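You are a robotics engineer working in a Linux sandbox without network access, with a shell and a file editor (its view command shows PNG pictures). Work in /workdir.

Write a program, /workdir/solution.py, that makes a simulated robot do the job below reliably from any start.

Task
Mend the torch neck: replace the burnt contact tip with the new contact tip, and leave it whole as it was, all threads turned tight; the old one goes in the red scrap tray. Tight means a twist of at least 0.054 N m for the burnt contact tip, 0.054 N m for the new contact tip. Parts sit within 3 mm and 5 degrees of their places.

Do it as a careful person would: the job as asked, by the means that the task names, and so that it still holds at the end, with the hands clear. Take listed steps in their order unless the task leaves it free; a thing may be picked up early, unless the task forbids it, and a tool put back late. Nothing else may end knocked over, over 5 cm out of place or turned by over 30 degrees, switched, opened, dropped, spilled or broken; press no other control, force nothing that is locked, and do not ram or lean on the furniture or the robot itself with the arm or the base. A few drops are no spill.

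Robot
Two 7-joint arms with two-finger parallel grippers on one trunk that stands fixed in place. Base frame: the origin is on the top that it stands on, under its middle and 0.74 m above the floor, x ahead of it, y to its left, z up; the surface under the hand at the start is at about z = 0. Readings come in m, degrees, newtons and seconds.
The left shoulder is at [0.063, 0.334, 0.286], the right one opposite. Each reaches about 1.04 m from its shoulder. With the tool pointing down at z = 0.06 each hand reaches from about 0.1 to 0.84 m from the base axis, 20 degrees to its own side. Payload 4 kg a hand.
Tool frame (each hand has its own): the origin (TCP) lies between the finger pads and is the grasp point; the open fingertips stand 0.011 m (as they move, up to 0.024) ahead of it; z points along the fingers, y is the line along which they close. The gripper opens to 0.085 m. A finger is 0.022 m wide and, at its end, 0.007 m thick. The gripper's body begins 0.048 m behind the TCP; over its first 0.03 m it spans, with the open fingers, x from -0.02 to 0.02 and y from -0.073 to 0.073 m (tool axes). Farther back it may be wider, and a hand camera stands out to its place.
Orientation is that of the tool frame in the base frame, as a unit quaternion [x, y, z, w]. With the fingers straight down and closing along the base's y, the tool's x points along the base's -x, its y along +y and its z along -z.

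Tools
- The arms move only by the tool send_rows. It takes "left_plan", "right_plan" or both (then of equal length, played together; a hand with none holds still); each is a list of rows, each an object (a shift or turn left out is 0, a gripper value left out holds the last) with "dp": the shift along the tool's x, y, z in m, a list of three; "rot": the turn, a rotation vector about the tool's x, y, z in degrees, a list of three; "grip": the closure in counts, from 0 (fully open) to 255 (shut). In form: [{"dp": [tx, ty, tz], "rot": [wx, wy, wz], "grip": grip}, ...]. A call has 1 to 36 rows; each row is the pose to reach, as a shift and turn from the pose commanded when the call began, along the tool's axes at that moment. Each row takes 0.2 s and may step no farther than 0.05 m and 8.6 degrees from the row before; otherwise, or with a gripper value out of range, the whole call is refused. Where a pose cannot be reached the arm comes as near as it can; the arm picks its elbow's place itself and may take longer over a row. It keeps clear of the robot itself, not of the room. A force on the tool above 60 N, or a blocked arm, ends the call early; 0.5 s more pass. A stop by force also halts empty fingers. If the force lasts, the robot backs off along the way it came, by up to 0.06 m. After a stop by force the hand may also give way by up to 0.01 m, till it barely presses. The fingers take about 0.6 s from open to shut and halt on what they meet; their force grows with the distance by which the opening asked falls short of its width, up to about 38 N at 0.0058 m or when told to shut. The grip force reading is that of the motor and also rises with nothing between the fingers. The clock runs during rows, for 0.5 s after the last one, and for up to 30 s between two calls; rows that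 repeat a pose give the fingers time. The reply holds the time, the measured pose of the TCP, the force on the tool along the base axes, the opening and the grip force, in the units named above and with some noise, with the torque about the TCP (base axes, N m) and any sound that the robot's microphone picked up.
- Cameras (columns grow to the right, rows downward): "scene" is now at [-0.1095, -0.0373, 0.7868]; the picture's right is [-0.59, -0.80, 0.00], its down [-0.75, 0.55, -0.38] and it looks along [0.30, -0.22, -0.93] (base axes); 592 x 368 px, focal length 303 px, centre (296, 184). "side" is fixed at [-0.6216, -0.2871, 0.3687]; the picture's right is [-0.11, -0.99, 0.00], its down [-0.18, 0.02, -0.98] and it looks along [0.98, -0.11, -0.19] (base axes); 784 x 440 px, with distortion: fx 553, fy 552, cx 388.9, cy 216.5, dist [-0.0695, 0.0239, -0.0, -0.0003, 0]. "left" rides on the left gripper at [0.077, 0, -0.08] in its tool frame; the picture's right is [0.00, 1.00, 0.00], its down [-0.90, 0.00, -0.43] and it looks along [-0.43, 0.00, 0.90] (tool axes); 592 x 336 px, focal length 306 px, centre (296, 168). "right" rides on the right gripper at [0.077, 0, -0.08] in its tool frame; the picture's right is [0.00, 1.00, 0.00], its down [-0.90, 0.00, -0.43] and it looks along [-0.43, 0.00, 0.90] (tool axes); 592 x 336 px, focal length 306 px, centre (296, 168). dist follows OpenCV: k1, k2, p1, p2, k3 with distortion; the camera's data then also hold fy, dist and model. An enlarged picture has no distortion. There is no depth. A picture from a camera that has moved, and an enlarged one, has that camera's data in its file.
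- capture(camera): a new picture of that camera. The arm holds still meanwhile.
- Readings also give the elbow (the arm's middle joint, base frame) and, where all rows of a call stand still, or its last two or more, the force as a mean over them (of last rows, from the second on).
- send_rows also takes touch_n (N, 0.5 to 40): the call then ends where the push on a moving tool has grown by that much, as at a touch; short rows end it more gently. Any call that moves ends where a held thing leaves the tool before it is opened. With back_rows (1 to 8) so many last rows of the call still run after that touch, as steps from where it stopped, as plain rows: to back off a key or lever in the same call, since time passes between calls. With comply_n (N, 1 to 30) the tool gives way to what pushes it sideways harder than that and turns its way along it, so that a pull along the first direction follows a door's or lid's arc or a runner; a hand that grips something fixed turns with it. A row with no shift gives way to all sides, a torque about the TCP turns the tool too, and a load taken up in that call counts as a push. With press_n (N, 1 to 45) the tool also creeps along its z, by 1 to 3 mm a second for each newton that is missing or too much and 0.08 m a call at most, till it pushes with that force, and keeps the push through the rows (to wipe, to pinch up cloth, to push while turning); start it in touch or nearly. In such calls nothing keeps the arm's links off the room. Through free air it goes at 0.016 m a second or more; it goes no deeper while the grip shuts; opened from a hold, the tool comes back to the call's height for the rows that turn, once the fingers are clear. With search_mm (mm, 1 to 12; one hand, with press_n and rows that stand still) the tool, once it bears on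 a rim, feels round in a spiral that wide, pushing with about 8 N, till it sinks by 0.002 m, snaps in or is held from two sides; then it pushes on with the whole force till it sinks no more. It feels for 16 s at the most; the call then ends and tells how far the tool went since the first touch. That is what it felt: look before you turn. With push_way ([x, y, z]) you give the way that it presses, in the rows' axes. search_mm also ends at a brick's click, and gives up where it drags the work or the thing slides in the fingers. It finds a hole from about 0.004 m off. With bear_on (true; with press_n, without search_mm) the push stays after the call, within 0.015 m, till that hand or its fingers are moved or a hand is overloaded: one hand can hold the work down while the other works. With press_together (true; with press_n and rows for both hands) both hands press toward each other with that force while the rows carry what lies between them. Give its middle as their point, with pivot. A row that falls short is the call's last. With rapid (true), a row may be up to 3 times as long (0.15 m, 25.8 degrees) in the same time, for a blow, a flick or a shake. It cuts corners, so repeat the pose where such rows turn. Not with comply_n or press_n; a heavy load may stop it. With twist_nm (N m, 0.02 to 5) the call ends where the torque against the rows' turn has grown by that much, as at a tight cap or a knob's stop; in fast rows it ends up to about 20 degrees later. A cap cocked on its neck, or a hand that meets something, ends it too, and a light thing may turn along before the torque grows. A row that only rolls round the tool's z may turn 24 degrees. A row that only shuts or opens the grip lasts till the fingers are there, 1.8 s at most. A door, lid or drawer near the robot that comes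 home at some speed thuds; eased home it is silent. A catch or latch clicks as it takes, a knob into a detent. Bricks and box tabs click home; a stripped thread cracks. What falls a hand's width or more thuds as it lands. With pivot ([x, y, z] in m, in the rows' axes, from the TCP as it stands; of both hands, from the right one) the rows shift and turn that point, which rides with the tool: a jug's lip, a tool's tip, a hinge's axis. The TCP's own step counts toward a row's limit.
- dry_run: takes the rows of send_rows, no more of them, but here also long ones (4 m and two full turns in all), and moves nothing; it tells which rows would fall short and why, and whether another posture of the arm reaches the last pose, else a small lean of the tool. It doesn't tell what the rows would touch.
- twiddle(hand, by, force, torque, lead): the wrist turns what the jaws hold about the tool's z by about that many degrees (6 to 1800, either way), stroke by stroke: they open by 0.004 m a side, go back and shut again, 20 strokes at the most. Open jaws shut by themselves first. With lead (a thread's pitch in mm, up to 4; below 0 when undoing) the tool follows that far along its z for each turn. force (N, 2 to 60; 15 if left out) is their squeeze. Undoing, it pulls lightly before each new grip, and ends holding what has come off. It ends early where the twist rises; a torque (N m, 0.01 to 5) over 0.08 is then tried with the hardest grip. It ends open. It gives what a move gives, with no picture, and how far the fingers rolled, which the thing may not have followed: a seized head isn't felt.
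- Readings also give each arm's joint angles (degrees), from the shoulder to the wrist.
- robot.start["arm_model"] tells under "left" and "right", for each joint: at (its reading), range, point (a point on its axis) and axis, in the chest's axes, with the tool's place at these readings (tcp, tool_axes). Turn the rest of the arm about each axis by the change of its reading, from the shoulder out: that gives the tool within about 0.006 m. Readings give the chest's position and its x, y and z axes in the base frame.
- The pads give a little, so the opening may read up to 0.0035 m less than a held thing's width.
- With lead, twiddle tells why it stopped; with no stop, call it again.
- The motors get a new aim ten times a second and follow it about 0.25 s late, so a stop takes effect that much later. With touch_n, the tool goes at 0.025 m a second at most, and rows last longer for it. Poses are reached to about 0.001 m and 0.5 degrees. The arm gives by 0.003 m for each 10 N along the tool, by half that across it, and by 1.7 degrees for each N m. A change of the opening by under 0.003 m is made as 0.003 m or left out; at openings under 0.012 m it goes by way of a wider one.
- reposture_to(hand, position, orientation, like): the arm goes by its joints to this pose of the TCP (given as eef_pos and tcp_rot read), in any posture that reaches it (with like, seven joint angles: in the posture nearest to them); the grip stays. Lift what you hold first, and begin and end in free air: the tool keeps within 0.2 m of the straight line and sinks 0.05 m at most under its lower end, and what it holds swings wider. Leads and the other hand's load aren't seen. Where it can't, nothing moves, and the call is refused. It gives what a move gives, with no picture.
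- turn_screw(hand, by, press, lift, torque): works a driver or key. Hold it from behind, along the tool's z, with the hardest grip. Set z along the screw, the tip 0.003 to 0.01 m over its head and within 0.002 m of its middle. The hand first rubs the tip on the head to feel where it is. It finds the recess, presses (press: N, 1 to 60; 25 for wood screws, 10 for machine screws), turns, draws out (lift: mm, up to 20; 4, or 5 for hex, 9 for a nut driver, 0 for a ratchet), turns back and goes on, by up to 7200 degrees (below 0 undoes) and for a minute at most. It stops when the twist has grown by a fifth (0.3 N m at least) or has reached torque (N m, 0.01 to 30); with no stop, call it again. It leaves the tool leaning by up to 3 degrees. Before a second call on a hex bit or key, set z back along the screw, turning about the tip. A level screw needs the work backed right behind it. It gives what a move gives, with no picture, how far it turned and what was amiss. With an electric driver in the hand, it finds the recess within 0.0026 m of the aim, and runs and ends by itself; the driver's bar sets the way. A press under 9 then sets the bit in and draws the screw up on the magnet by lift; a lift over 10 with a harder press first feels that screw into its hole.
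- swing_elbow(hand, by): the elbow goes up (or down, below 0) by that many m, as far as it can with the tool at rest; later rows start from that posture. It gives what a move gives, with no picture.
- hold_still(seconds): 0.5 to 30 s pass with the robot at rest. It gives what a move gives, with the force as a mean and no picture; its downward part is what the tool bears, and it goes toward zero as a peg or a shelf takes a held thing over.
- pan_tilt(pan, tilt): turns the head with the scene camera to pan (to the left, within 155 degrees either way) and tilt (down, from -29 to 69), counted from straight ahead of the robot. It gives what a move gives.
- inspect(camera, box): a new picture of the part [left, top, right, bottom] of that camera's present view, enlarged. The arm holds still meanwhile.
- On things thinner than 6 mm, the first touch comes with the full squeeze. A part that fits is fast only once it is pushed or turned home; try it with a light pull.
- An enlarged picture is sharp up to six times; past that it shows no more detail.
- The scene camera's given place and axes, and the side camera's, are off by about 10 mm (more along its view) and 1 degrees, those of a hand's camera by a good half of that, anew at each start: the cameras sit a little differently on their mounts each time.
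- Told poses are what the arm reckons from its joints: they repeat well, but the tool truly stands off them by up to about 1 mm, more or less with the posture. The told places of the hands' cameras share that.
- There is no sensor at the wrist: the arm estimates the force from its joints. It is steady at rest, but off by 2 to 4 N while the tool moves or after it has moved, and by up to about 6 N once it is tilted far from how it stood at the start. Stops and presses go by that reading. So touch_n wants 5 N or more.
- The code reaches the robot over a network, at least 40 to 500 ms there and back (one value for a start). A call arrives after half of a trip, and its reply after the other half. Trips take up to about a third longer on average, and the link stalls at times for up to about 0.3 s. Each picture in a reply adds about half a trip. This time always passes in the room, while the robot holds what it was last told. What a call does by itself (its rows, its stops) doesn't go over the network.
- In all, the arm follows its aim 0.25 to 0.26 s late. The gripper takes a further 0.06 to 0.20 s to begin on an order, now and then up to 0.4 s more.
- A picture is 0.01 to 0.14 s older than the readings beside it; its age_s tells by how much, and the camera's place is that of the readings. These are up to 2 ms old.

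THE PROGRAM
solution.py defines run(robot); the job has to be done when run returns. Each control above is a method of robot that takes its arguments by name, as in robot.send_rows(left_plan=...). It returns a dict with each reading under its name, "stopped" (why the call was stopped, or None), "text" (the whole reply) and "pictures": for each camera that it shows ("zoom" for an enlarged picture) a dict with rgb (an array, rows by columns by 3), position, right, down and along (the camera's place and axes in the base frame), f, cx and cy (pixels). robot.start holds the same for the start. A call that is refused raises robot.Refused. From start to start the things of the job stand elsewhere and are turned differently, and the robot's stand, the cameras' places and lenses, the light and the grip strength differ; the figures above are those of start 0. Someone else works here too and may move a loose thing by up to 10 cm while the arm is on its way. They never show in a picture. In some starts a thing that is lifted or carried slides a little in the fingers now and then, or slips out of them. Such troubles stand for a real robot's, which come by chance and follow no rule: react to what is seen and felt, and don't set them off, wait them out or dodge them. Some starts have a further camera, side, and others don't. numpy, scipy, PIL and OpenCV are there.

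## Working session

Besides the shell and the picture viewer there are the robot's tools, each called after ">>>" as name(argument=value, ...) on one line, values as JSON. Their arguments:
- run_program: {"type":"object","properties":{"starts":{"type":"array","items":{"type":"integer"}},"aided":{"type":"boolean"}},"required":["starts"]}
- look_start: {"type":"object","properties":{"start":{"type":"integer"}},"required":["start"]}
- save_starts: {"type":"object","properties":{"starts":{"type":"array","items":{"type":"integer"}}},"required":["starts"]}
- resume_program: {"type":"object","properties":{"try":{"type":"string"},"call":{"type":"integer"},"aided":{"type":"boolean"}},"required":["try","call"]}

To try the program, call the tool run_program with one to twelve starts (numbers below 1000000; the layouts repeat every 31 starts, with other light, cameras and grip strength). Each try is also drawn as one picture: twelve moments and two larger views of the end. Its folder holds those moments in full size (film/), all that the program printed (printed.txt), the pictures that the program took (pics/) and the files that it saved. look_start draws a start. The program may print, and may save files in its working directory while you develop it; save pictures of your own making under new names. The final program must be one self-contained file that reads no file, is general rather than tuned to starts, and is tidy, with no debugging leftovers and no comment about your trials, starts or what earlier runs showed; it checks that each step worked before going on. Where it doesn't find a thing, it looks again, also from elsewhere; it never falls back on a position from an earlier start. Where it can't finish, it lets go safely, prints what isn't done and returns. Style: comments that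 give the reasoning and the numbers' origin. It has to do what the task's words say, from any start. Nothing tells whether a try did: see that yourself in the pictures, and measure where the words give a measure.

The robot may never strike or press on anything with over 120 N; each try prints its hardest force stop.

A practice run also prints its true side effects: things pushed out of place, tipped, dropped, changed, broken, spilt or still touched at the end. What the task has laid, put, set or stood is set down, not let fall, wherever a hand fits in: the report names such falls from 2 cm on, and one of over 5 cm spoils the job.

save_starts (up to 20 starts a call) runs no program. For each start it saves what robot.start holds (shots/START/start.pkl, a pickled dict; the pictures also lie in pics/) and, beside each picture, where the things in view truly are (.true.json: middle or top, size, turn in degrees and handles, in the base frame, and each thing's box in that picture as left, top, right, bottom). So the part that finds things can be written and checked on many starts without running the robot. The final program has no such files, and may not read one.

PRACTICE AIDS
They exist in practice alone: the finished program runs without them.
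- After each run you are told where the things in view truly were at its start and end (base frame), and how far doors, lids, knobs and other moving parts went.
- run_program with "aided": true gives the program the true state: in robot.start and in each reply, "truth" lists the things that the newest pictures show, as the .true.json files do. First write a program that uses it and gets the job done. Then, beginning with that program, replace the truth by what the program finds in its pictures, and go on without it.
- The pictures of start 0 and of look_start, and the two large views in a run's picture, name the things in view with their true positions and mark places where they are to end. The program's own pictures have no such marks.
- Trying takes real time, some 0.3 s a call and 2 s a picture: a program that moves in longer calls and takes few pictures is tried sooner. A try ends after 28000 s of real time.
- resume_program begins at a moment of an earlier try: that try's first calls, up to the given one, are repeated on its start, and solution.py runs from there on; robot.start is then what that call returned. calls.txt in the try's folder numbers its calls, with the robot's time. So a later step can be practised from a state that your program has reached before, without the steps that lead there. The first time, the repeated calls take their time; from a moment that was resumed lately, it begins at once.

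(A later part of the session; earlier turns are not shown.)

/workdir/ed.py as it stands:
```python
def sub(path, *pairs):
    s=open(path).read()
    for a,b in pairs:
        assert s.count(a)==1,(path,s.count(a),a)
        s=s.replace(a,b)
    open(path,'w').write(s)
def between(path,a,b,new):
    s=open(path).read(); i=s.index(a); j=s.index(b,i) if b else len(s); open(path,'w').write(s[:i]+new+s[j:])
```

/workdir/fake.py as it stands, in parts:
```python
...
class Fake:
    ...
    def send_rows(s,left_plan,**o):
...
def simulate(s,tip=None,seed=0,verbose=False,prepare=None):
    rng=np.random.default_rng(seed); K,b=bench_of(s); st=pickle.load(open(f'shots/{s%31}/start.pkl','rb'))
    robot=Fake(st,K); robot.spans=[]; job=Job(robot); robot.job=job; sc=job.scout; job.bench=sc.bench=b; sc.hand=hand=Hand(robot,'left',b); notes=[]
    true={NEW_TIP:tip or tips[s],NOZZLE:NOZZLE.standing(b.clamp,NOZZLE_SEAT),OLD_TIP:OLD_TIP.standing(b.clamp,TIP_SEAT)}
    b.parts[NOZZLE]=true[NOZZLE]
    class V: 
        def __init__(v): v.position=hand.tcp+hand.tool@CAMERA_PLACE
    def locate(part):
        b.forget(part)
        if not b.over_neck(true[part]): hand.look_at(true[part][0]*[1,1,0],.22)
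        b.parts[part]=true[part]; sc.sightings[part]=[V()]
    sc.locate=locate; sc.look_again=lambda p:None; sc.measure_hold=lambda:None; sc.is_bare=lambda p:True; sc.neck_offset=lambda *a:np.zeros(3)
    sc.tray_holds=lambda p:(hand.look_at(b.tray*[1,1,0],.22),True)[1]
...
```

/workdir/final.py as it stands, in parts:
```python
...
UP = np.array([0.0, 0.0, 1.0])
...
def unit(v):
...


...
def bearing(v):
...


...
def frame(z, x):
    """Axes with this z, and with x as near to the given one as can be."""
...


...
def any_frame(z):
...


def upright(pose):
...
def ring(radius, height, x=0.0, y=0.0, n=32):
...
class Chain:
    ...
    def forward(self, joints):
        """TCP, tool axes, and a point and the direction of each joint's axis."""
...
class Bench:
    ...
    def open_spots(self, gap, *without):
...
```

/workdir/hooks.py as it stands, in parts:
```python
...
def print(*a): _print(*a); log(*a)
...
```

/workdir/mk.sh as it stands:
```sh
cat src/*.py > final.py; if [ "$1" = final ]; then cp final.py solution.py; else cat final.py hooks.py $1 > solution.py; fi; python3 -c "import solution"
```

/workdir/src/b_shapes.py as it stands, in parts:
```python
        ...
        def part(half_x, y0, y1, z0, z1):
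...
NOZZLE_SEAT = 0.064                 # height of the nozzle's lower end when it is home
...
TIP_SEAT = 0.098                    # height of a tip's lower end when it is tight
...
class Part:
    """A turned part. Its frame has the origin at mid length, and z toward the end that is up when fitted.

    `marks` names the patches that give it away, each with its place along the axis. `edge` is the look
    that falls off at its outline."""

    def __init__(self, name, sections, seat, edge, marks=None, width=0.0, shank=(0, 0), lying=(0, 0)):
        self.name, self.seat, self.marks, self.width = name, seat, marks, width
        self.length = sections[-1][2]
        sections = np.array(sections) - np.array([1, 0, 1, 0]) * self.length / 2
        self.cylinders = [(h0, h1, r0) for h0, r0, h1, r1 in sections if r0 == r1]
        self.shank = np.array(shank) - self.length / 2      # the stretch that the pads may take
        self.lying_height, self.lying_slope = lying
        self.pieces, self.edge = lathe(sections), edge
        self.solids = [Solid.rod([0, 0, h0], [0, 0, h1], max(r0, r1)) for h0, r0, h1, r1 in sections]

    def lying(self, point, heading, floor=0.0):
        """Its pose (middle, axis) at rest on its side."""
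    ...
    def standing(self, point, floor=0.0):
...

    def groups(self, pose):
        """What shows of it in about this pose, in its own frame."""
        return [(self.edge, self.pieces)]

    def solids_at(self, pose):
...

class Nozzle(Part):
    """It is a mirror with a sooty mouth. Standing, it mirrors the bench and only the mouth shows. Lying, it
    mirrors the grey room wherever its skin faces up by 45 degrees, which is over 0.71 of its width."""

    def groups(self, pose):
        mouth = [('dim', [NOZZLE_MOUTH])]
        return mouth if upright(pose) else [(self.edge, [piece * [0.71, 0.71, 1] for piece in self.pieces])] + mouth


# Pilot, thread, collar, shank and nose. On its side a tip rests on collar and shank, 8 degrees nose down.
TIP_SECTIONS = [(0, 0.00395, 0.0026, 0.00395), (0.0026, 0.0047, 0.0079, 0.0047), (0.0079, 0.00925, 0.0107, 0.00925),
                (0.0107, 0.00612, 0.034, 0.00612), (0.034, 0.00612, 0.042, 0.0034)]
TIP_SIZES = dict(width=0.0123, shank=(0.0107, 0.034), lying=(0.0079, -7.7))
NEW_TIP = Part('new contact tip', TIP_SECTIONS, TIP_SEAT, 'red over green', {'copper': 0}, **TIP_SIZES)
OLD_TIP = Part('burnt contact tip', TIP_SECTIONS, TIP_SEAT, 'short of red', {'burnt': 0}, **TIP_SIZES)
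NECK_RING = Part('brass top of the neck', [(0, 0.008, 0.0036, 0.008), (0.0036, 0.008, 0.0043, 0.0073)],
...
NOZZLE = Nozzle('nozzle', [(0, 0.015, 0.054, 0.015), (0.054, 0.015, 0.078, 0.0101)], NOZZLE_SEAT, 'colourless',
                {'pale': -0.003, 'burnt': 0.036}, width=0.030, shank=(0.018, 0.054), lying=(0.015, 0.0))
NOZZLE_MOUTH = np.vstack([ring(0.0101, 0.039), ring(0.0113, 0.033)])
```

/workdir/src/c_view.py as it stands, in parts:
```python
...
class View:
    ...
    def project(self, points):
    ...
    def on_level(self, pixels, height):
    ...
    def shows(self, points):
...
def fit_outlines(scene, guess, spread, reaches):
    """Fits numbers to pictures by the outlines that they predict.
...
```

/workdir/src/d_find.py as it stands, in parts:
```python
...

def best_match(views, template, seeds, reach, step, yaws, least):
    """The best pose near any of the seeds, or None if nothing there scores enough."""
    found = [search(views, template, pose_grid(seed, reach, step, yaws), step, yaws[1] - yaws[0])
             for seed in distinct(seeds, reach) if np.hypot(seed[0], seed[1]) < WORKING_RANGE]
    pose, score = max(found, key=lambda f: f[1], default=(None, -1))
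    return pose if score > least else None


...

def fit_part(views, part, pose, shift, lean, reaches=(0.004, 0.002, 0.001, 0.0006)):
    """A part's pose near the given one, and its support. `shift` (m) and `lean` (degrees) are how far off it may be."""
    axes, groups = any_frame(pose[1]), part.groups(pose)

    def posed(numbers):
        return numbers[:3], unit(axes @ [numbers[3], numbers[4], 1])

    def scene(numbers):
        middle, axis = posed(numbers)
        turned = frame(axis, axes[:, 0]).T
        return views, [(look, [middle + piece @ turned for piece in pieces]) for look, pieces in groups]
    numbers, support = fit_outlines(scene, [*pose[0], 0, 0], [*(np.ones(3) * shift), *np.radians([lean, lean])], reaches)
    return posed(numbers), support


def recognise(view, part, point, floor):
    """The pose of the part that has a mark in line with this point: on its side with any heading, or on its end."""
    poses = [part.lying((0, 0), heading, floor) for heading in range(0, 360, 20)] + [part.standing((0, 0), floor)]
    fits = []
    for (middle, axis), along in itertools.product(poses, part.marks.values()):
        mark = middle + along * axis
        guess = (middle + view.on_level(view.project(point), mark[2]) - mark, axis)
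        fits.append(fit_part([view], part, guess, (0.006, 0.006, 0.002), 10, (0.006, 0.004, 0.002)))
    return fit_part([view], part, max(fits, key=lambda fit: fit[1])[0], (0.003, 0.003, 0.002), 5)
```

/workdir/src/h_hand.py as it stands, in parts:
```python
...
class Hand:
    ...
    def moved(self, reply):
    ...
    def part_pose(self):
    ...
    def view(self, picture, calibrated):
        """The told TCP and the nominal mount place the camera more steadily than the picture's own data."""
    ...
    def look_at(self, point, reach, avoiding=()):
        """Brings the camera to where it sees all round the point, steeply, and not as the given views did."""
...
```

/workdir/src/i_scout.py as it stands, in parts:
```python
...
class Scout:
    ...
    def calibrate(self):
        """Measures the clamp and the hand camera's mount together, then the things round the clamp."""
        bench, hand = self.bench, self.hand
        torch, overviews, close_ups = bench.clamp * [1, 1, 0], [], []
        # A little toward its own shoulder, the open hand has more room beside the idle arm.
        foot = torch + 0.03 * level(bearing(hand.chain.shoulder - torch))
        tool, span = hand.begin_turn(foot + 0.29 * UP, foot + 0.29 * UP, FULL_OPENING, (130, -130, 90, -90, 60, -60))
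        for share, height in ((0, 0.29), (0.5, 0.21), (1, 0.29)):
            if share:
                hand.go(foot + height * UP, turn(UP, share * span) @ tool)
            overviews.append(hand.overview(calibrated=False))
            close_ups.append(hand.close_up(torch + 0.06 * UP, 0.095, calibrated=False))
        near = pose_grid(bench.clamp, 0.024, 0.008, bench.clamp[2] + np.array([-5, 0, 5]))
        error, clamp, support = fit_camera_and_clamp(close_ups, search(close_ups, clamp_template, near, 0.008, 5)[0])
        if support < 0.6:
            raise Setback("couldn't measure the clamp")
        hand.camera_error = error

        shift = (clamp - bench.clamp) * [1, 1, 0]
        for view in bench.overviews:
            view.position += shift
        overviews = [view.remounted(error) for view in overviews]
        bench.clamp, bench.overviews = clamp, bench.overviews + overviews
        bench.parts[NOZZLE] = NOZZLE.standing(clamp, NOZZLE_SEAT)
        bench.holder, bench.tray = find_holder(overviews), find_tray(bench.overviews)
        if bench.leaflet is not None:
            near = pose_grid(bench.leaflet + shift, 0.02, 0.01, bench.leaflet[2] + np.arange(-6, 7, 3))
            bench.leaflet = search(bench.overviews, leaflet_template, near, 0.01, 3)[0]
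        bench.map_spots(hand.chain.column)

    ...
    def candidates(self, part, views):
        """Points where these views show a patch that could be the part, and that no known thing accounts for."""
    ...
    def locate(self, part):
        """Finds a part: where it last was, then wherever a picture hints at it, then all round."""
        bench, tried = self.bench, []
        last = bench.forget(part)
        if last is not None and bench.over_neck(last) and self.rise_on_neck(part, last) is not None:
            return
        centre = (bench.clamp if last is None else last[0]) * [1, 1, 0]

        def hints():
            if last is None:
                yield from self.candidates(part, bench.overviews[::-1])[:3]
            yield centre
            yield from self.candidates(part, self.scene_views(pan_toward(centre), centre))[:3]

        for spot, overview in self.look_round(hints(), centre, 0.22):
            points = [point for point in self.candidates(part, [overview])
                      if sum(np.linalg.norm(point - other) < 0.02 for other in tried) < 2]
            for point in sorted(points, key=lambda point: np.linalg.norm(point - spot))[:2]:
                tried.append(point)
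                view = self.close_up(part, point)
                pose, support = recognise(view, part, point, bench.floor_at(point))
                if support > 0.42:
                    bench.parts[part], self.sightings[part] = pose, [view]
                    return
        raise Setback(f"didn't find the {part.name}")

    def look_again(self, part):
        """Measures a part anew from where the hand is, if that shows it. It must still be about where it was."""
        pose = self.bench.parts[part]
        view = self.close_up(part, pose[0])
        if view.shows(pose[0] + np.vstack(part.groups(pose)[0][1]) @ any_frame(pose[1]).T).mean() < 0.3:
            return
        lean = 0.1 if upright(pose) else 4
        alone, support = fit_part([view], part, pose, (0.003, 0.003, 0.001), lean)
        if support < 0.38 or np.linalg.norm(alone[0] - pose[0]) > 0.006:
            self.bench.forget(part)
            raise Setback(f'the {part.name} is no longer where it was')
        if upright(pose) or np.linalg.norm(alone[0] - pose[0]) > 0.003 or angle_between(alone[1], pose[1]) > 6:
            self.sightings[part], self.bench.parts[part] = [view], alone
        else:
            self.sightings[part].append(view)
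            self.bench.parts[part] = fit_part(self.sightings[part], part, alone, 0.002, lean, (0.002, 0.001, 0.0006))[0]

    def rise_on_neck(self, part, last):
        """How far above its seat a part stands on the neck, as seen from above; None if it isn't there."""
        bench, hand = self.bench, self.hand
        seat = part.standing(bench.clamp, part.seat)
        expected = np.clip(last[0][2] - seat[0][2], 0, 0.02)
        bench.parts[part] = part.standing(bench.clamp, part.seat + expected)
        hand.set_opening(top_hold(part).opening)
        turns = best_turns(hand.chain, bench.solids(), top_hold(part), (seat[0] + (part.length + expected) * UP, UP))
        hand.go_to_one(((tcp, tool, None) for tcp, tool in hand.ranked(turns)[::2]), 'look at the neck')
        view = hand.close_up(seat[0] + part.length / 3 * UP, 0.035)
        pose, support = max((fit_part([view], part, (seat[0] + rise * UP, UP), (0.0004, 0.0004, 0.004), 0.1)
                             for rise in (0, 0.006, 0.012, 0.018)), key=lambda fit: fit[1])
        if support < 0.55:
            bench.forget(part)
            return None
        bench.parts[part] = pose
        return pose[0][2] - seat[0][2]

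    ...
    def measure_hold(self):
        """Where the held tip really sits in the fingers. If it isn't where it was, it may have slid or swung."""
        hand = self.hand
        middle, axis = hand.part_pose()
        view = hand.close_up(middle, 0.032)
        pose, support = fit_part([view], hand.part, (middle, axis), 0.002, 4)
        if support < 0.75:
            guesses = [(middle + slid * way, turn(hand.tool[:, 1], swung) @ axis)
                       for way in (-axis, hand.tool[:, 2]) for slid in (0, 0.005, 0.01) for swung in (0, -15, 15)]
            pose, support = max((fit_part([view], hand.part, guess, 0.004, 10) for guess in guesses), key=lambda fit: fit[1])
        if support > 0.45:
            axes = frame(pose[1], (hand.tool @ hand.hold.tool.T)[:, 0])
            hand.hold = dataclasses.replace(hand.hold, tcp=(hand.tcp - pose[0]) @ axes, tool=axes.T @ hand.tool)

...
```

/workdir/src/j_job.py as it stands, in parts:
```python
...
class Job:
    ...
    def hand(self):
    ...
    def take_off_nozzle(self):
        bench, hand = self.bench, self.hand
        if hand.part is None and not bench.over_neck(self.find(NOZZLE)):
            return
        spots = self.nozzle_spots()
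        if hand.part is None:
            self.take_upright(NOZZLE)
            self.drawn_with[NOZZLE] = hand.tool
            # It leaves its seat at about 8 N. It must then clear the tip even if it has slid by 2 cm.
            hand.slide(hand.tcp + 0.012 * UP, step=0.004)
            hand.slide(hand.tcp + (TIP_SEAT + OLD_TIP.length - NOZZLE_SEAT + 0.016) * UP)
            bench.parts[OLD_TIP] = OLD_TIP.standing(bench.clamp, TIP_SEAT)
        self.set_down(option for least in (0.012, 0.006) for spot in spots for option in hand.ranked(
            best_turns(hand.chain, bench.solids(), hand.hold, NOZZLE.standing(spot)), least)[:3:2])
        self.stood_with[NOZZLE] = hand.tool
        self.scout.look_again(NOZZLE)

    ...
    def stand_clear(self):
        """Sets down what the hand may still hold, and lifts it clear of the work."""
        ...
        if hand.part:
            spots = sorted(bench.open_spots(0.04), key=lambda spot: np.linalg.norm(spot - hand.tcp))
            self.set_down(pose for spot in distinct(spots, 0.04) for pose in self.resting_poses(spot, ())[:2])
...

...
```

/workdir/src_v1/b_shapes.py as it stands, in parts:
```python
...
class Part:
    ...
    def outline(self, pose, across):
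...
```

View /workdir/v/a.png

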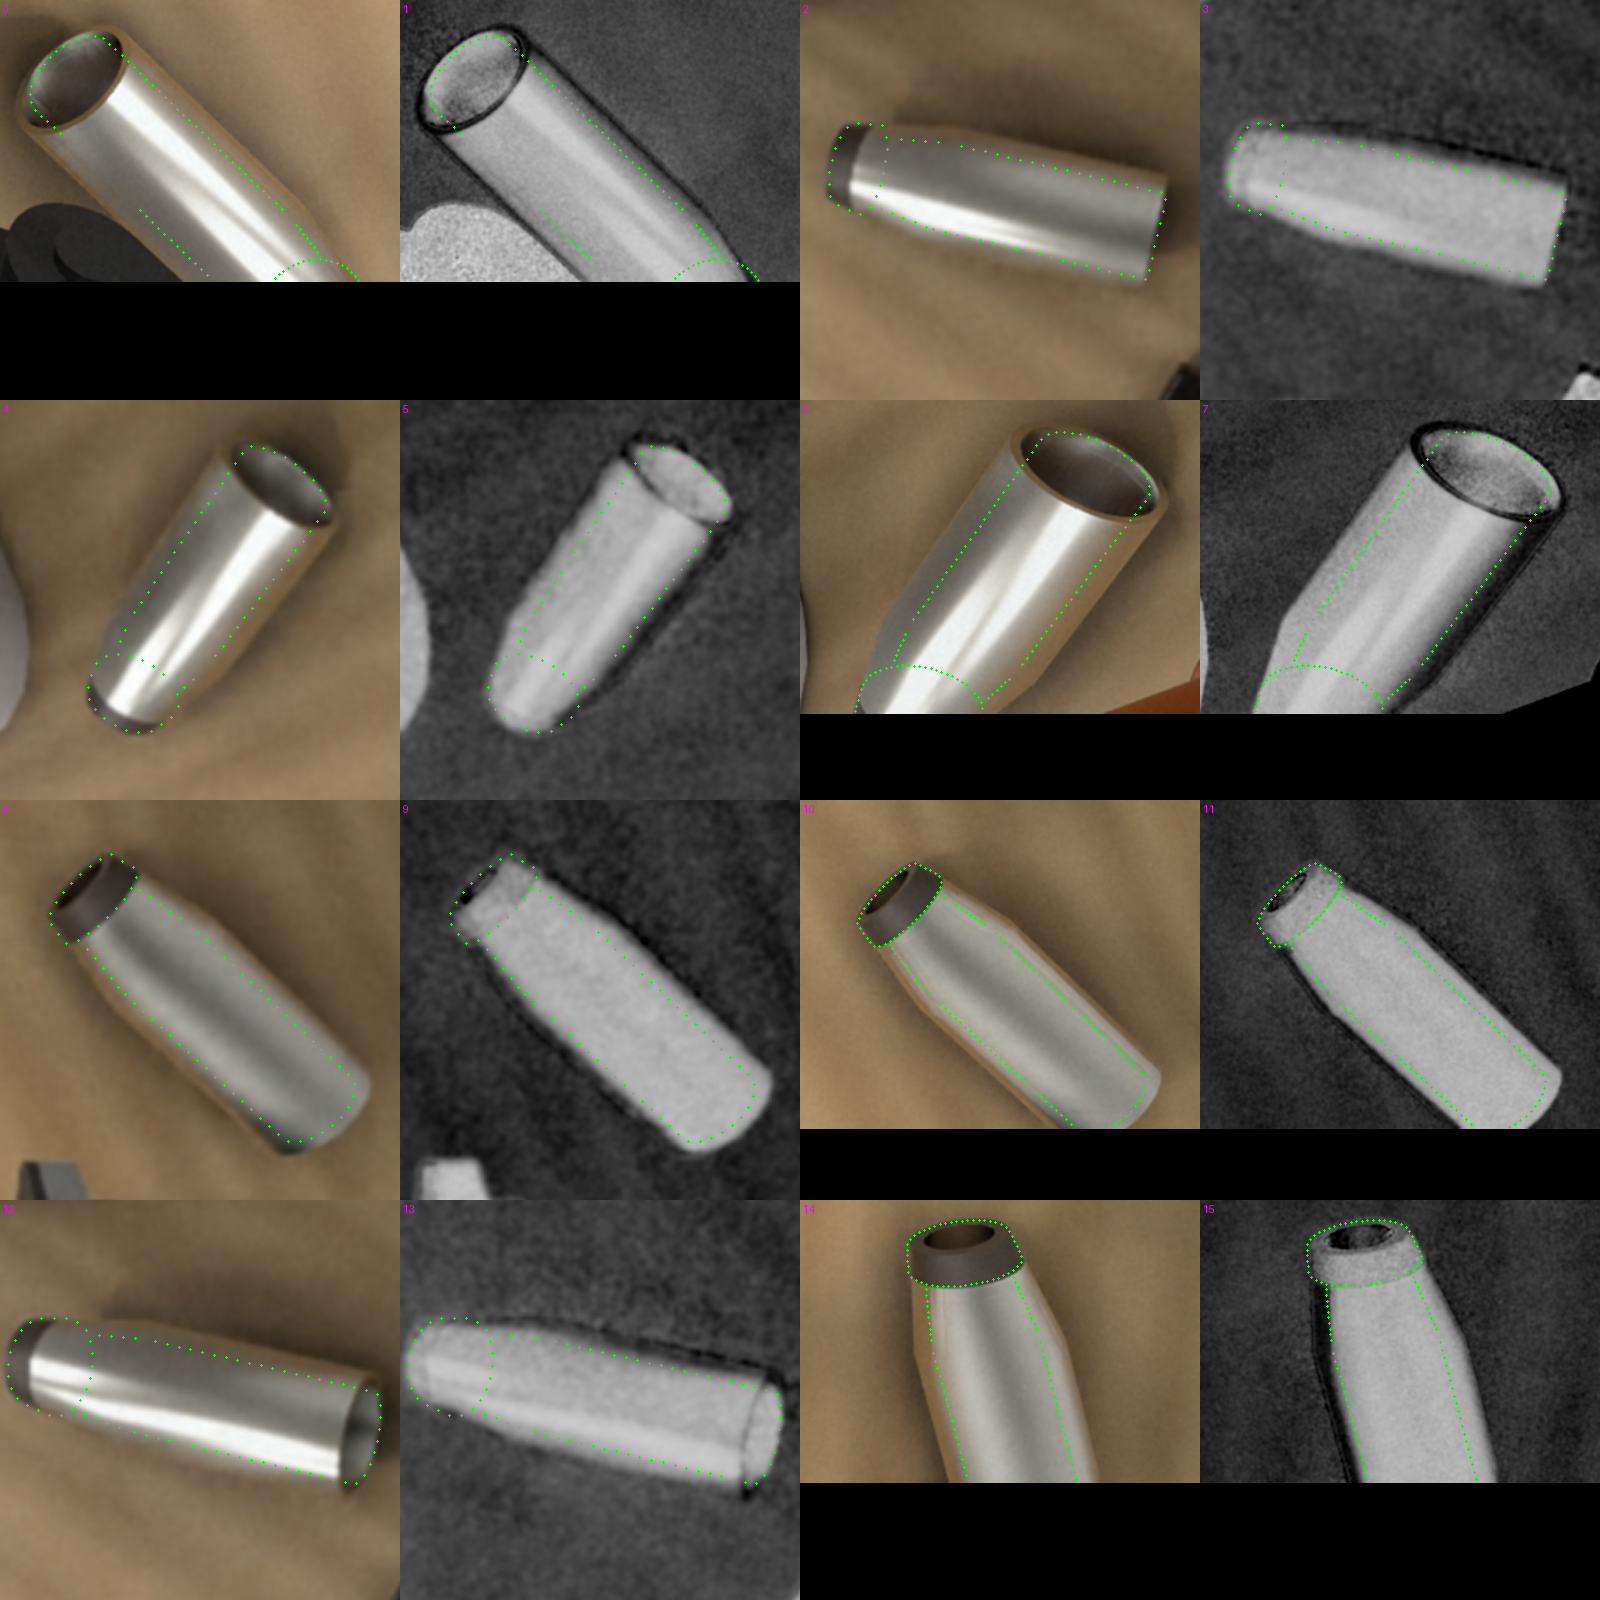

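```bash
cd /workdir && export OMP_NUM_THREADS=1 OPENBLAS_NUM_THREADS=1 && python3 - <<'E'
from ed import *
between('src/b_shapes.py','class Nozzle(','# Pilot, thread','''class Nozzle(Part):
    """It is a mirror with a sooty mouth. Standing, it mirrors the bench and only the mouth shows. Lying, it
    mirrors the grey room over seven eighths of its width, and that band's edges are hazy by 3 mm."""

    def silhouette(self, pose):
        if upright(pose):
            return 'dim', [NOZZLE_MOUTH], 0.0
        return self.edge, [piece * [0.875, 0.875, 1] for piece in self.pieces], 0.003


''')
sub('src/b_shapes.py',('''    def groups(self, pose):
        """What shows of it in about this pose, in its own frame."""
        return [(self.edge, self.pieces)]
''','''    def silhouette(self, pose):
        """What shows of it in about this pose: the look, the pieces in its own frame, and how hazy (m) the edge is."""
        return self.edge, self.pieces, 0.0
'''))
between('src/d_find.py','def fit_part(','def recognise','''def fit_part(views, part, pose, shift, lean, reaches=(0.004, 0.002, 0.001, 0.0006)):
    """A part's pose near the given one, and its support. `shift` (m) and `lean` (degrees) are how far off it may be."""
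    axes, (look, pieces, haze) = any_frame(pose[1]), part.silhouette(pose)

    def posed(numbers):
        return numbers[:3], unit(axes @ [numbers[3], numbers[4], 1])

    def scene(numbers):
        middle, axis = posed(numbers)
        return views, [(look, [middle + piece @ frame(axis, axes[:, 0]).T for piece in pieces])]
    spread = [*(np.ones(3) * shift), np.radians(lean), np.radians(lean)]
    numbers, support = fit_outlines(scene, [*pose[0], 0, 0], spread, np.maximum(reaches, haze))
    return posed(numbers), support


''')
sub('src/i_scout.py',("np.vstack(part.groups(pose)[0][1])","np.vstack(part.silhouette(pose)[1])"))
E
python3 t25.py | grep '| 90 |'
```

```text
72 | 200 | 90 | 306 | 0.23 | 0.9 | [-1.9 -0.9 -0.3] tilt 87 to -71 sup 0.91 0.2s
72 | 217 | 90 | 306 | 0.27 | 0.7 | [ 0.4 -2.3 -1.4] tilt 93 to -73 sup 1.00 0.2s
72 | 231 | 90 | 306 | 0.22 | 0.5 | [-3.   1.7 -0.7] tilt 86 to -71 sup 0.96 0.2s
72 | 234 | 90 | 306 | 0.25 | 0.5 | [-1.9  1.8  0.2] tilt 92 to 105 sup 0.80 0.2s | [-1.1 -1.2 -0.5] tilt 88 to -71 sup 0.88 0.2s | [-1.9  1.2 -0.1] tilt 94 to 106 sup 0.76 0.2s
72 | 236 | 90 | 672 | 0.25 | 0.5 | [-0.1 -0.2  0.7] tilt 90 to -72 sup 0.94 0.2s | [-0.7  1.4  0.3] tilt 93 to 105 sup 0.79 0.3s
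72 | 241 | 90 | 306 | 0.24 | 0.7 | [ 0.8  5.2 -0.5] tilt 81 to -77 sup 0.67 0.2s | [ 2.4  0.9 -1.6] tilt 90 to 102 sup 0.60 0.2s | [-4.8 -2.1 -0.8] tilt 80 to 120 sup 0.39 0.2s
72 | 243 | 90 | 649 | 0.24 | 0.7 | [ 1.1  5.3 -0.8] tilt 83 to -76 sup 0.71 0.2s | [22.7 30.8 -0.5] tilt 93 to -174 sup 0.67 0.2s | [13.6 28.   0.5] tilt 89 to -174 sup 0.45 0.2s
72 | 245 | 90 | 722 | 0.24 | 0.7 | [ 0.5  5.3 -0.2] tilt 80 to -78 sup 0.73 0.2s | [22.9 30.7 -0.5] tilt 95 to -174 sup 0.70 0.2s | [4.9 2.2 0.2] tilt 86 to 136 sup 0.42 0.3s
72 | 273 | 90 | 306 | 0.31 | 0.6 | [-2.8  2.5  0. ] tilt 89 to 107 sup 0.74 0.2s | [-4.4 10.6  0.5] tilt 90 to 106 sup 0.63 0.2s | [-2.8  2.  -0.4] tilt 90 to 107 sup 0.75 0.2s
72 | 277 | 90 | 788 | 0.31 | 0.3 | [-1.7 -0.9 -0. ] tilt 92 to -76 sup 0.67 0.2s | [-2.3  0.7 -0.2] tilt 93 to 106 sup 0.69 0.3s
72 | 299 | 90 | 306 | 0.29 | 0.8 | [ 0.5  0.2 -0.5] tilt 94 to -71 sup 1.00 0.2s
72 | 313 | 90 | 306 | 0.28 | 0.4 | [-6.5  9.9 -1.3] tilt 89 to 103 sup 0.59 0.2s | [-4.   1.7 -0.2] tilt 85 to 101 sup 0.67 0.2s
72 | 315 | 90 | 729 | 0.28 | 0.4 | [-2.5 -3.3 -1.1] tilt 85 to -72 sup 0.70 0.2s | [-3.3  0.5 -0.5] tilt 87 to 104 sup 0.63 0.3s
72 | 330 | 90 | 306 | 0.22 | 1.0 | [ 0.8 -0.7 -0.9] tilt 92 to -72 sup 1.00 0.2s
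72 | 348 | 90 | 306 | 0.24 | 1.0 | [-2.4  0.7 -0.2] tilt 89 to 106 sup 0.70 0.2s | [-1.5 -2.  -1.1] tilt 85 to -70 sup 0.91 0.2s
72 | 350 | 90 | 843 | 0.24 | 0.3 | [-6.1 13.5 -0. ] tilt 87 to 106 sup 0.79 0.2s
72 | 358 | 90 | 306 | 0.33 | 1.0 | [ 1.3 -7.7 -1.8] tilt 100 to -75 sup 0.91 0.2s | [-1.6  2.9 -0.3] tilt 84 to 104 sup 0.64 0.2s
72 | 369 | 90 | 306 | 0.3 | 1.0 | [-2.7 -5.6 -2.8] tilt 88 to -69 sup 0.77 0.2s | [-4.1 -1.1 -1.9] tilt 88 to 106 sup 0.67 0.2s
72 | 373 | 90 | 791 | 0.3 | 0.7 | [-3.1 -4.6 -3.1] tilt 91 to -73 sup 0.81 0.3s | [-55.6 -64.6  -0.4] tilt 82 to 15 sup 0.67 0.2s
72 | 388 | 90 | 306 | 0.22 | 1.0 | [ 0.7 -0.2 -0.9] tilt 89 to -72 sup 1.00 0.2s
72 | 406 | 90 | 306 | 0.24 | 1.0 | [ 2.9 -7.5 -1.2] tilt 99 to -72 sup 0.80 0.2s
72 | 433 | 90 | 306 | 0.33 | 0.5 | [0.6 0.3 0.3] tilt 90 to -73 sup 0.43 0.2s
72 | 440 | 90 | 306 | 0.23 | 1.0 | [-1.6  2.  -0.3] tilt 87 to -71 sup 1.00 0.2s | [-1.5  2.  -0.1] tilt 87 to -71 sup 1.00 0.2s
72 | 442 | 90 | 616 | 0.23 | 0.8 | [-0.6  1.5  2.3] tilt 84 to -71 sup 0.96 0.3s
72 | 444 | 90 | 709 | 0.23 | 0.4 | [-2.   1.   0.5] tilt 83 to 98 sup 0.80 0.2s
72 | 450 | 90 | 522 | 0.2 | 0.4 | [-1.9  1.5  0.4] tilt 86 to 100 sup 1.00 0.2s
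72 | 457 | 90 | 306 | 0.19 | 0.6 | [ 0.1 -0.3  0.7] tilt 90 to -72 sup 0.98 0.2s
72 | 479 | 90 | 306 | 0.23 | 1.0 | [ 0.9 -0.7 -1.1] tilt 88 to -73 sup 0.90 0.2s
72 | 491 | 90 | 306 | 0.26 | 0.7 | [-3.2  3.8  0.6] tilt 84 to -70 sup 0.94 0.2s | [-3.   5.1  1.4] tilt 95 to -75 sup 0.90 0.2s
72 | 493 | 90 | 690 | 0.26 | 0.6 | [-0.6 -1.7  1.3] tilt 87 to -70 sup 0.86 0.3s
72 | 498 | 90 | 306 | 0.27 | 0.8 | [ 0.8  0.1 -0.5] tilt 94 to -71 sup 1.00 0.2s
```

```bash
cd /workdir && export OMP_NUM_THREADS=1 OPENBLAS_NUM_THREADS=1 && python3 - <<'E'
from ed import *
between('src/d_find.py','def fit_part(',None,'''def fit_part(views, part, pose, shift, lean, reaches=(0.004, 0.002, 0.001, 0.0006)):
    """A part's pose near the given one, and its support. `shift` (m) and `lean` (degrees) are how far off it may be."""
    axes, (look, pieces, haze) = any_frame(pose[1]), part.silhouette(pose)
    spread = np.array([*(np.ones(3) * shift), np.radians(lean), np.radians(lean)])
    if haze:
        # A hazy edge tells neither height nor slope. It is also easily matched, so its support counts cubed.
        axes, spread[2:4] = frame(pose[1], UP), 1e-5

    def posed(numbers):
        return numbers[:3], unit(axes @ [numbers[3], numbers[4], 1])

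    def scene(numbers):
        middle, axis = posed(numbers)
        return views, [(look, [middle + piece @ frame(axis, axes[:, 0]).T for piece in pieces])]
    numbers, support = fit_outlines(scene, [*pose[0], 0, 0], spread, np.maximum(reaches, haze))
    return posed(numbers), support ** (3 if haze else 1)


def best_fit(fits):
    return max(fits, key=lambda fit: fit[1])


def recognise(view, part, point, floor):
    """The pose of the part that shows round this point: on its side with any heading, or on its end."""
    def in_line(height):
        return view.on_level(view.project(point), floor + height)
    guesses = [part.lying(in_line(part.lying_height), heading, floor) for heading in range(0, 360, 20)]
    guesses += [part.standing(in_line(share * part.length), floor) for share in (0.5, 0.95)]
    pose, _ = best_fit(fit_part([view], part, guess, (0.006, 0.006, 0.002), 10, (0.006, 0.004, 0.002)) for guess in guesses)
    guesses = [pose] if upright(pose) else [pose, part.lying(pose[0], bearing(-pose[1]), floor)]
    return best_fit(fit_part([view], part, guess, (0.003, 0.003, 0.002), 5) for guess in guesses)
''')
sub('src/b_shapes.py',('''    `marks` names the patches that give it away, each with its place along the axis. `edge` is the look
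    that falls off at its outline."""''','''    `edge` is the look that falls off at its outline, and `marks` are the looks of patches that give it away."""'''),
("marks=None","marks=()"),("{'copper': 0}","['copper']"),("{'burnt': 0}","['burnt']"),("{'pale': -0.003, 'burnt': 0.036}","['pale', 'burnt']"))
sub('src/i_scout.py',('''        pose, support = max((fit_part([view], part, (seat[0] + rise * UP, UP), (0.0004, 0.0004, 0.004), 0.1)
                             for rise in (0, 0.006, 0.012, 0.018)), key=lambda fit: fit[1])''','''        pose, support = best_fit(fit_part([view], part, (seat[0] + rise * UP, UP), (0.0004, 0.0004, 0.004), 0.1)
                                 for rise in (0, 0.006, 0.012, 0.018))'''),
("max((fit_part([view], hand.part, guess, 0.004, 10) for guess in guesses), key=lambda fit: fit[1])","best_fit(fit_part([view], hand.part, guess, 0.004, 10) for guess in guesses)"),
('''            for point in sorted(points, key=lambda point: np.linalg.norm(point - spot))[:2]:
                tried.append(point)
''','''            for point in by_distance(points, spot)[:2]:
                tried.append(point)
                if not overview.shows(point + ring(0.6 * part.length, 0.0)).all():
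                    with contextlib.suppress(NoWay):
                        self.hand.look_at(point, 0.22, [overview])
                        overview = self.hand.overview()
                        point = by_distance(self.candidates(part, [overview]) or [point], point)[0]
'''),
('''        bench.parts[NOZZLE] = NOZZLE.standing(clamp, NOZZLE_SEAT)
''','''        bench.parts = {part: part.standing(clamp, part.seat) for part in (NOZZLE, OLD_TIP)}
'''))
sub('src/d_find.py',('''def best_match(''','''def by_distance(points, middle):
    return sorted(points, key=lambda point: np.linalg.norm(point - middle))


def best_match('''),("pose, score = max(found, key=lambda f: f[1], default=(None, -1))","pose, score = best_fit(found + [(None, -1)])"))
sub('src/j_job.py',('''            bench.parts[OLD_TIP] = OLD_TIP.standing(bench.clamp, TIP_SEAT)
''',''),("spots = sorted(bench.open_spots(0.04), key=lambda spot: np.linalg.norm(spot - hand.tcp))","spots = by_distance(bench.open_spots(0.04), hand.tcp)"))
sub('fake.py',("b.parts[NOZZLE]=true[NOZZLE]","b.parts[NOZZLE]=true[NOZZLE]; b.parts[OLD_TIP]=true[OLD_TIP]"))
E
python3 t25.py | grep '| 90 |' | cut -c1-200; grep -n "solids(" src/*.py
```

```text
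72 | 200 | 90 | 306 | 0.23 | 0.9 | [-1.7 -1.   0. ] tilt 90 to -72 sup 0.70 0.1s
72 | 217 | 90 | 306 | 0.27 | 0.7 | [-0.1 -0.6 -0. ] tilt 90 to -73 sup 0.87 0.1s
72 | 231 | 90 | 306 | 0.22 | 0.5 | [-3.9  6.2 -0. ] tilt 90 to -72 sup 0.73 0.1s
72 | 234 | 90 | 306 | 0.25 | 0.5 | [-15.5  52.2  24. ] tilt 4 to -162 sup 0.17 0.1s | [-1.1 -0.6 -0. ] tilt 90 to -71 sup 0.63 0.1s | [-12.8  46.5  24.1] tilt 5 to -170 sup 0.13 0.1s
72 | 236 | 90 | 672 | 0.25 | 0.5 | [-0.  -0.6  0. ] tilt 90 to -72 sup 0.82 0.1s | [-13.4  46.9  24.1] tilt 6 to 157 sup 0.21 0.1s
72 | 241 | 90 | 306 | 0.24 | 0.7 | [-28.7 -18.   23.8] tilt 1 to 129 sup 0.23 0.1s | [-21.   31.4  24.3] tilt 1 to 67 sup 0.17 0.1s | [-50.6  21.   24. ] tilt 5 to -3 sup 0.20 0.1s
72 | 243 | 90 | 649 | 0.24 | 0.7 | [ -6.6 -21.4  23.9] tilt 4 to 125 sup 0.30 0.1s | [-21.6  32.6  24.3] tilt 1 to -23 sup 0.30 0.1s | [-33.9  21.9  24.4] tilt 6 to -36 sup 0.06 0.1s
72 | 245 | 90 | 722 | 0.24 | 0.7 | [ -7.  -20.4  23.9] tilt 4 to 115 sup 0.30 0.1s | [-21.8  32.5  24.2] tilt 1 to -6 sup 0.38 0.1s | [-34.4  20.7  24.2] tilt 6 to -13 sup 0.08 0.1s
72 | 273 | 90 | 306 | 0.31 | 0.6 | [-2.6  2.2 -0. ] tilt 90 to 107 sup 0.47 0.1s | [ -9.6 105.   24.9] tilt 3 to -173 sup 0.26 0.1s | [-9.2 94.8 24.5] tilt 5 to 9 sup 0.24 0.1s
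72 | 277 | 90 | 788 | 0.31 | 0.3 | [-2.3 -1.9  0. ] tilt 90 to -76 sup 0.42 0.1s | [-13.7 107.7  22.3] tilt 23 to -63 sup 0.31 0.1s
72 | 299 | 90 | 306 | 0.29 | 0.8 | [ 0.2  0.4 -0. ] tilt 90 to -71 sup 1.00 0.1s
72 | 313 | 90 | 306 | 0.28 | 0.4 | [-6.  10.3 -0. ] tilt 90 to 103 sup 0.14 0.1s | [ 4.4 85.4 22.8] tilt 8 to -109 sup 0.29 0.1s
72 | 315 | 90 | 729 | 0.28 | 0.4 | [-5.4  8.4 -0. ] tilt 90 to 105 sup 0.13 0.1s | [ 7.6 84.3 23.6] tilt 8 to -154 sup 0.15 0.1s
72 | 330 | 90 | 306 | 0.22 | 1.0 | [ 0.6 -0.3 -0. ] tilt 90 to -72 sup 1.00 0.1s
72 | 348 | 90 | 306 | 0.24 | 1.0 | [-5.2 52.  24.2] tilt 3 to 119 sup 0.11 0.1s | [-1.2 -1.4  0. ] tilt 90 to -72 sup 0.67 0.1s
72 | 350 | 90 | 843 | 0.24 | 0.3 | [-5.6 12.1 -0. ] tilt 90 to 107 sup 0.47 0.1s
72 | 358 | 90 | 306 | 0.33 | 1.0 | [-0.5 -0.6 -0. ] tilt 90 to -73 sup 0.68 0.1s | [-4.2 70.9 24. ] tilt 4 to 141 sup 0.13 0.1s
72 | 369 | 90 | 306 | 0.3 | 1.0 | [-1.5 -2.4 -0. ] tilt 90 to -72 sup 0.35 0.1s | [11.3 82.1 24. ] tilt 6 to -26 sup 0.21 0.1s
72 | 373 | 90 | 791 | 0.3 | 0.7 | [ 5.7 21.6 23.8] tilt 12 to -136 sup 0.19 0.1s | [ 3.8 23.6 23.7] tilt 13 to -129 sup 0.31 0.1s
72 | 388 | 90 | 306 | 0.22 | 1.0 | [ 0.5 -0.1 -0. ] tilt 90 to -72 sup 1.00 0.1s
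72 | 406 | 90 | 306 | 0.24 | 1.0 | [ 0.6 -0.7  0. ] tilt 90 to -73 sup 0.62 0.1s
72 | 433 | 90 | 306 | 0.33 | 0.5 | [-9.7 10.8 23.9] tilt 4 to 9 sup 0.13 0.1s
72 | 440 | 90 | 306 | 0.23 | 1.0 | [-1.3  1.3 -0. ] tilt 90 to -72 sup 0.92 0.1s | [ 15.4 -38.8  24.1] tilt 1 to 151 sup 0.11 0.1s
72 | 442 | 90 | 616 | 0.23 | 0.8 | [-1.   1.3  0. ] tilt 90 to -72 sup 0.82 0.1s
72 | 444 | 90 | 709 | 0.23 | 0.4 | [ 0.5 20.7 24.1] tilt 4 to 61 sup 0.13 0.1s
72 | 450 | 90 | 522 | 0.2 | 0.4 | [-3.1 10.7 24. ] tilt 2 to 167 sup 0.09 0.1s
72 | 457 | 90 | 306 | 0.19 | 0.6 | [ 0.1 -0.3  0. ] tilt 90 to -73 sup 1.00 0.1s
72 | 479 | 90 | 306 | 0.23 | 1.0 | [ 0.8 -0.5 -0. ] tilt 90 to -73 sup 0.70 0.1s
72 | 491 | 90 | 306 | 0.26 | 0.7 | [-3.8  5.2  0. ] tilt 90 to -73 sup 0.70 0.1s | [ 42.8 -52.6  24.3] tilt 7 to -81 sup 0.22 0.1s
72 | 493 | 90 | 690 | 0.26 | 0.6 | [-1.4 -0.8  0. ] tilt 90 to -72 sup 0.50 0.1s
72 | 498 | 90 | 306 | 0.27 | 0.8 | [ 0.5  0.6 -0. ] tilt 90 to -72 sup 0.94 0.1s
src/b_shapes.py:17:def finger_solids(opening):
src/e_arm.py:89:    def solids(self, joints, opening):
src/e_arm.py:93:                *[solid.moved(tcp[0], tool[0]) for solid in HAND_BODY + finger_solids(opening)]]
src/e_arm.py:99:    return ([solid.skin(0.004 if i % 5 < 2 else 0.01) for i, solid in enumerate(finger_solids(opening))]
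src/g_bench.py:21:    def solids(self, *without):
src/g_bench.py:33:        return np.min([solid.distance(points) for solid in self.solids(*without)], axis=0)
src/g_bench.py:93:    spots, headings, solids = bench.open_spots(0.025, part), np.arange(0, 360, 15), bench.solids(part)
src/h_hand.py:112:        gaps = [clearance(self.bench.solids(*without), hand_skins(opening), np.linspace(tcp, tcp + way, 8)[1:],
src/h_hand.py:154:        solids, then = [BENCH] + self.bench.solids(), tcp if then is None else then
src/h_hand.py:178:        gaps = room(self.chain, self.bench.solids(*without), points, tools, [opening], 0.03)
src/h_hand.py:198:                        for solid in finger_solids(self.width)]
src/h_hand.py:224:        solids = self.bench.solids()
src/i_scout.py:16:    def arm_solids(self, side, reply):
src/i_scout.py:17:        return self.chains[side].solids(np.radians(reply[side + '_joint angles']), reply[side + '_gripper_width'])
src/i_scout.py:23:        arms = self.arm_solids('left', reply) + self.arm_solids('right', reply)
src/i_scout.py:55:        bench.robot = POLE + HEAD + self.arm_solids(idle, self.park(idle))
src/i_scout.py:62:        bench.wall_off(self.arm_solids(side, start))
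src/i_scout.py:203:        turns = best_turns(hand.chain, bench.solids(), top_hold(part), (seat[0] + (part.length + expected) * UP, UP))
src/j_job.py:56:        turns = best_turns(self.hand.chain, self.bench.solids(part, NEW_TIP, OLD_TIP, NECK), hold, (self.find(part)[0], UP))
src/j_job.py:71:        pose, solids = bench.parts[part], bench.solids(part)
src/j_job.py:90:        solids = self.bench.solids(NEW_TIP, OLD_TIP, NOZZLE, NECK)
src/j_job.py:106:                turns = best_turns(hand.chain, bench.solids(NEW_TIP, NECK), hand.hold, goal)
src/j_job.py:145:        gaps = room(hand.chain, self.bench.solids(), tcps + 0.002 * UP, tools, [hand.hold.opening])
src/j_job.py:153:        solids, body = bench.solids() + [BENCH.grown(-0.002)], np.vstack([solid.skin(0.004) for solid in part.solids])
src/j_job.py:259:            best_turns(hand.chain, bench.solids(), hand.hold, NOZZLE.standing(spot)), least)[:3:2])
src/j_job.py:341:        if clearance([BENCH] + self.bench.solids(), hand.skins(), hand.tcp[None], hand.tool[None], 0.02)[0] < 0.01:
```

```bash
cd /workdir && export OMP_NUM_THREADS=1 OPENBLAS_NUM_THREADS=1 && cat > x2.py <<'E'

# ---- dev only: let things fall at random moments
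_swing = Hand.swing; _plan = {}
def swing(self, joints, tcp, tool):
    if not _plan:
        rng = _plan['rng'] = np.random.default_rng(int(abs(sum(self.robot.start['pictures']['scene']['position'])) * 1e7))
        _plan.update({NOZZLE: int(rng.choice([0, 1, 2, 3, 4, 5])), OLD_TIP: int(rng.choice([0, 0, 1, 2, 9])), NEW_TIP: int(rng.choice([0, 1, 2, 3, 4, 5]))})
    if self.part:
        _plan[self.part] -= 1
        if _plan[self.part] == -1:
            share = _plan['rng'].uniform(0.1, 0.9); q = self.joints + share * (joints - self.joints); p, R, _, _ = self.chain.forward(q)
            _swing(self, q, p[0], R[0]); where = self.part_pose()[0]; print('DROP', self.part.name, where.round(3))
            self.robot.send_rows(left_plan=[{'grip': int(255 * (1 - (self.width + .008) / .085))}]); self.moved(self.robot.send_rows(left_plan=[{'grip': 255}]))
    return _swing(self, joints, tcp, tool)
Hand.swing = swing
E
sh mk.sh x2.py; python3 fake.py 3 & python3 fake.py 4; wait
```

```text
4 OK  10s gofail 0 legs 41 64s [-150, 150] 130 noz0 @0.19,-0.23 bur0 new74 @0.19,-0.12,h15,t-0 new50 noz0 
3 OK  15s gofail 0 legs 47 110s [-120, 120] 130 noz0 @0.12,-0.07 bur0 new90 @0.13,-0.18,h-45,t-0 new58 noz0 
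```

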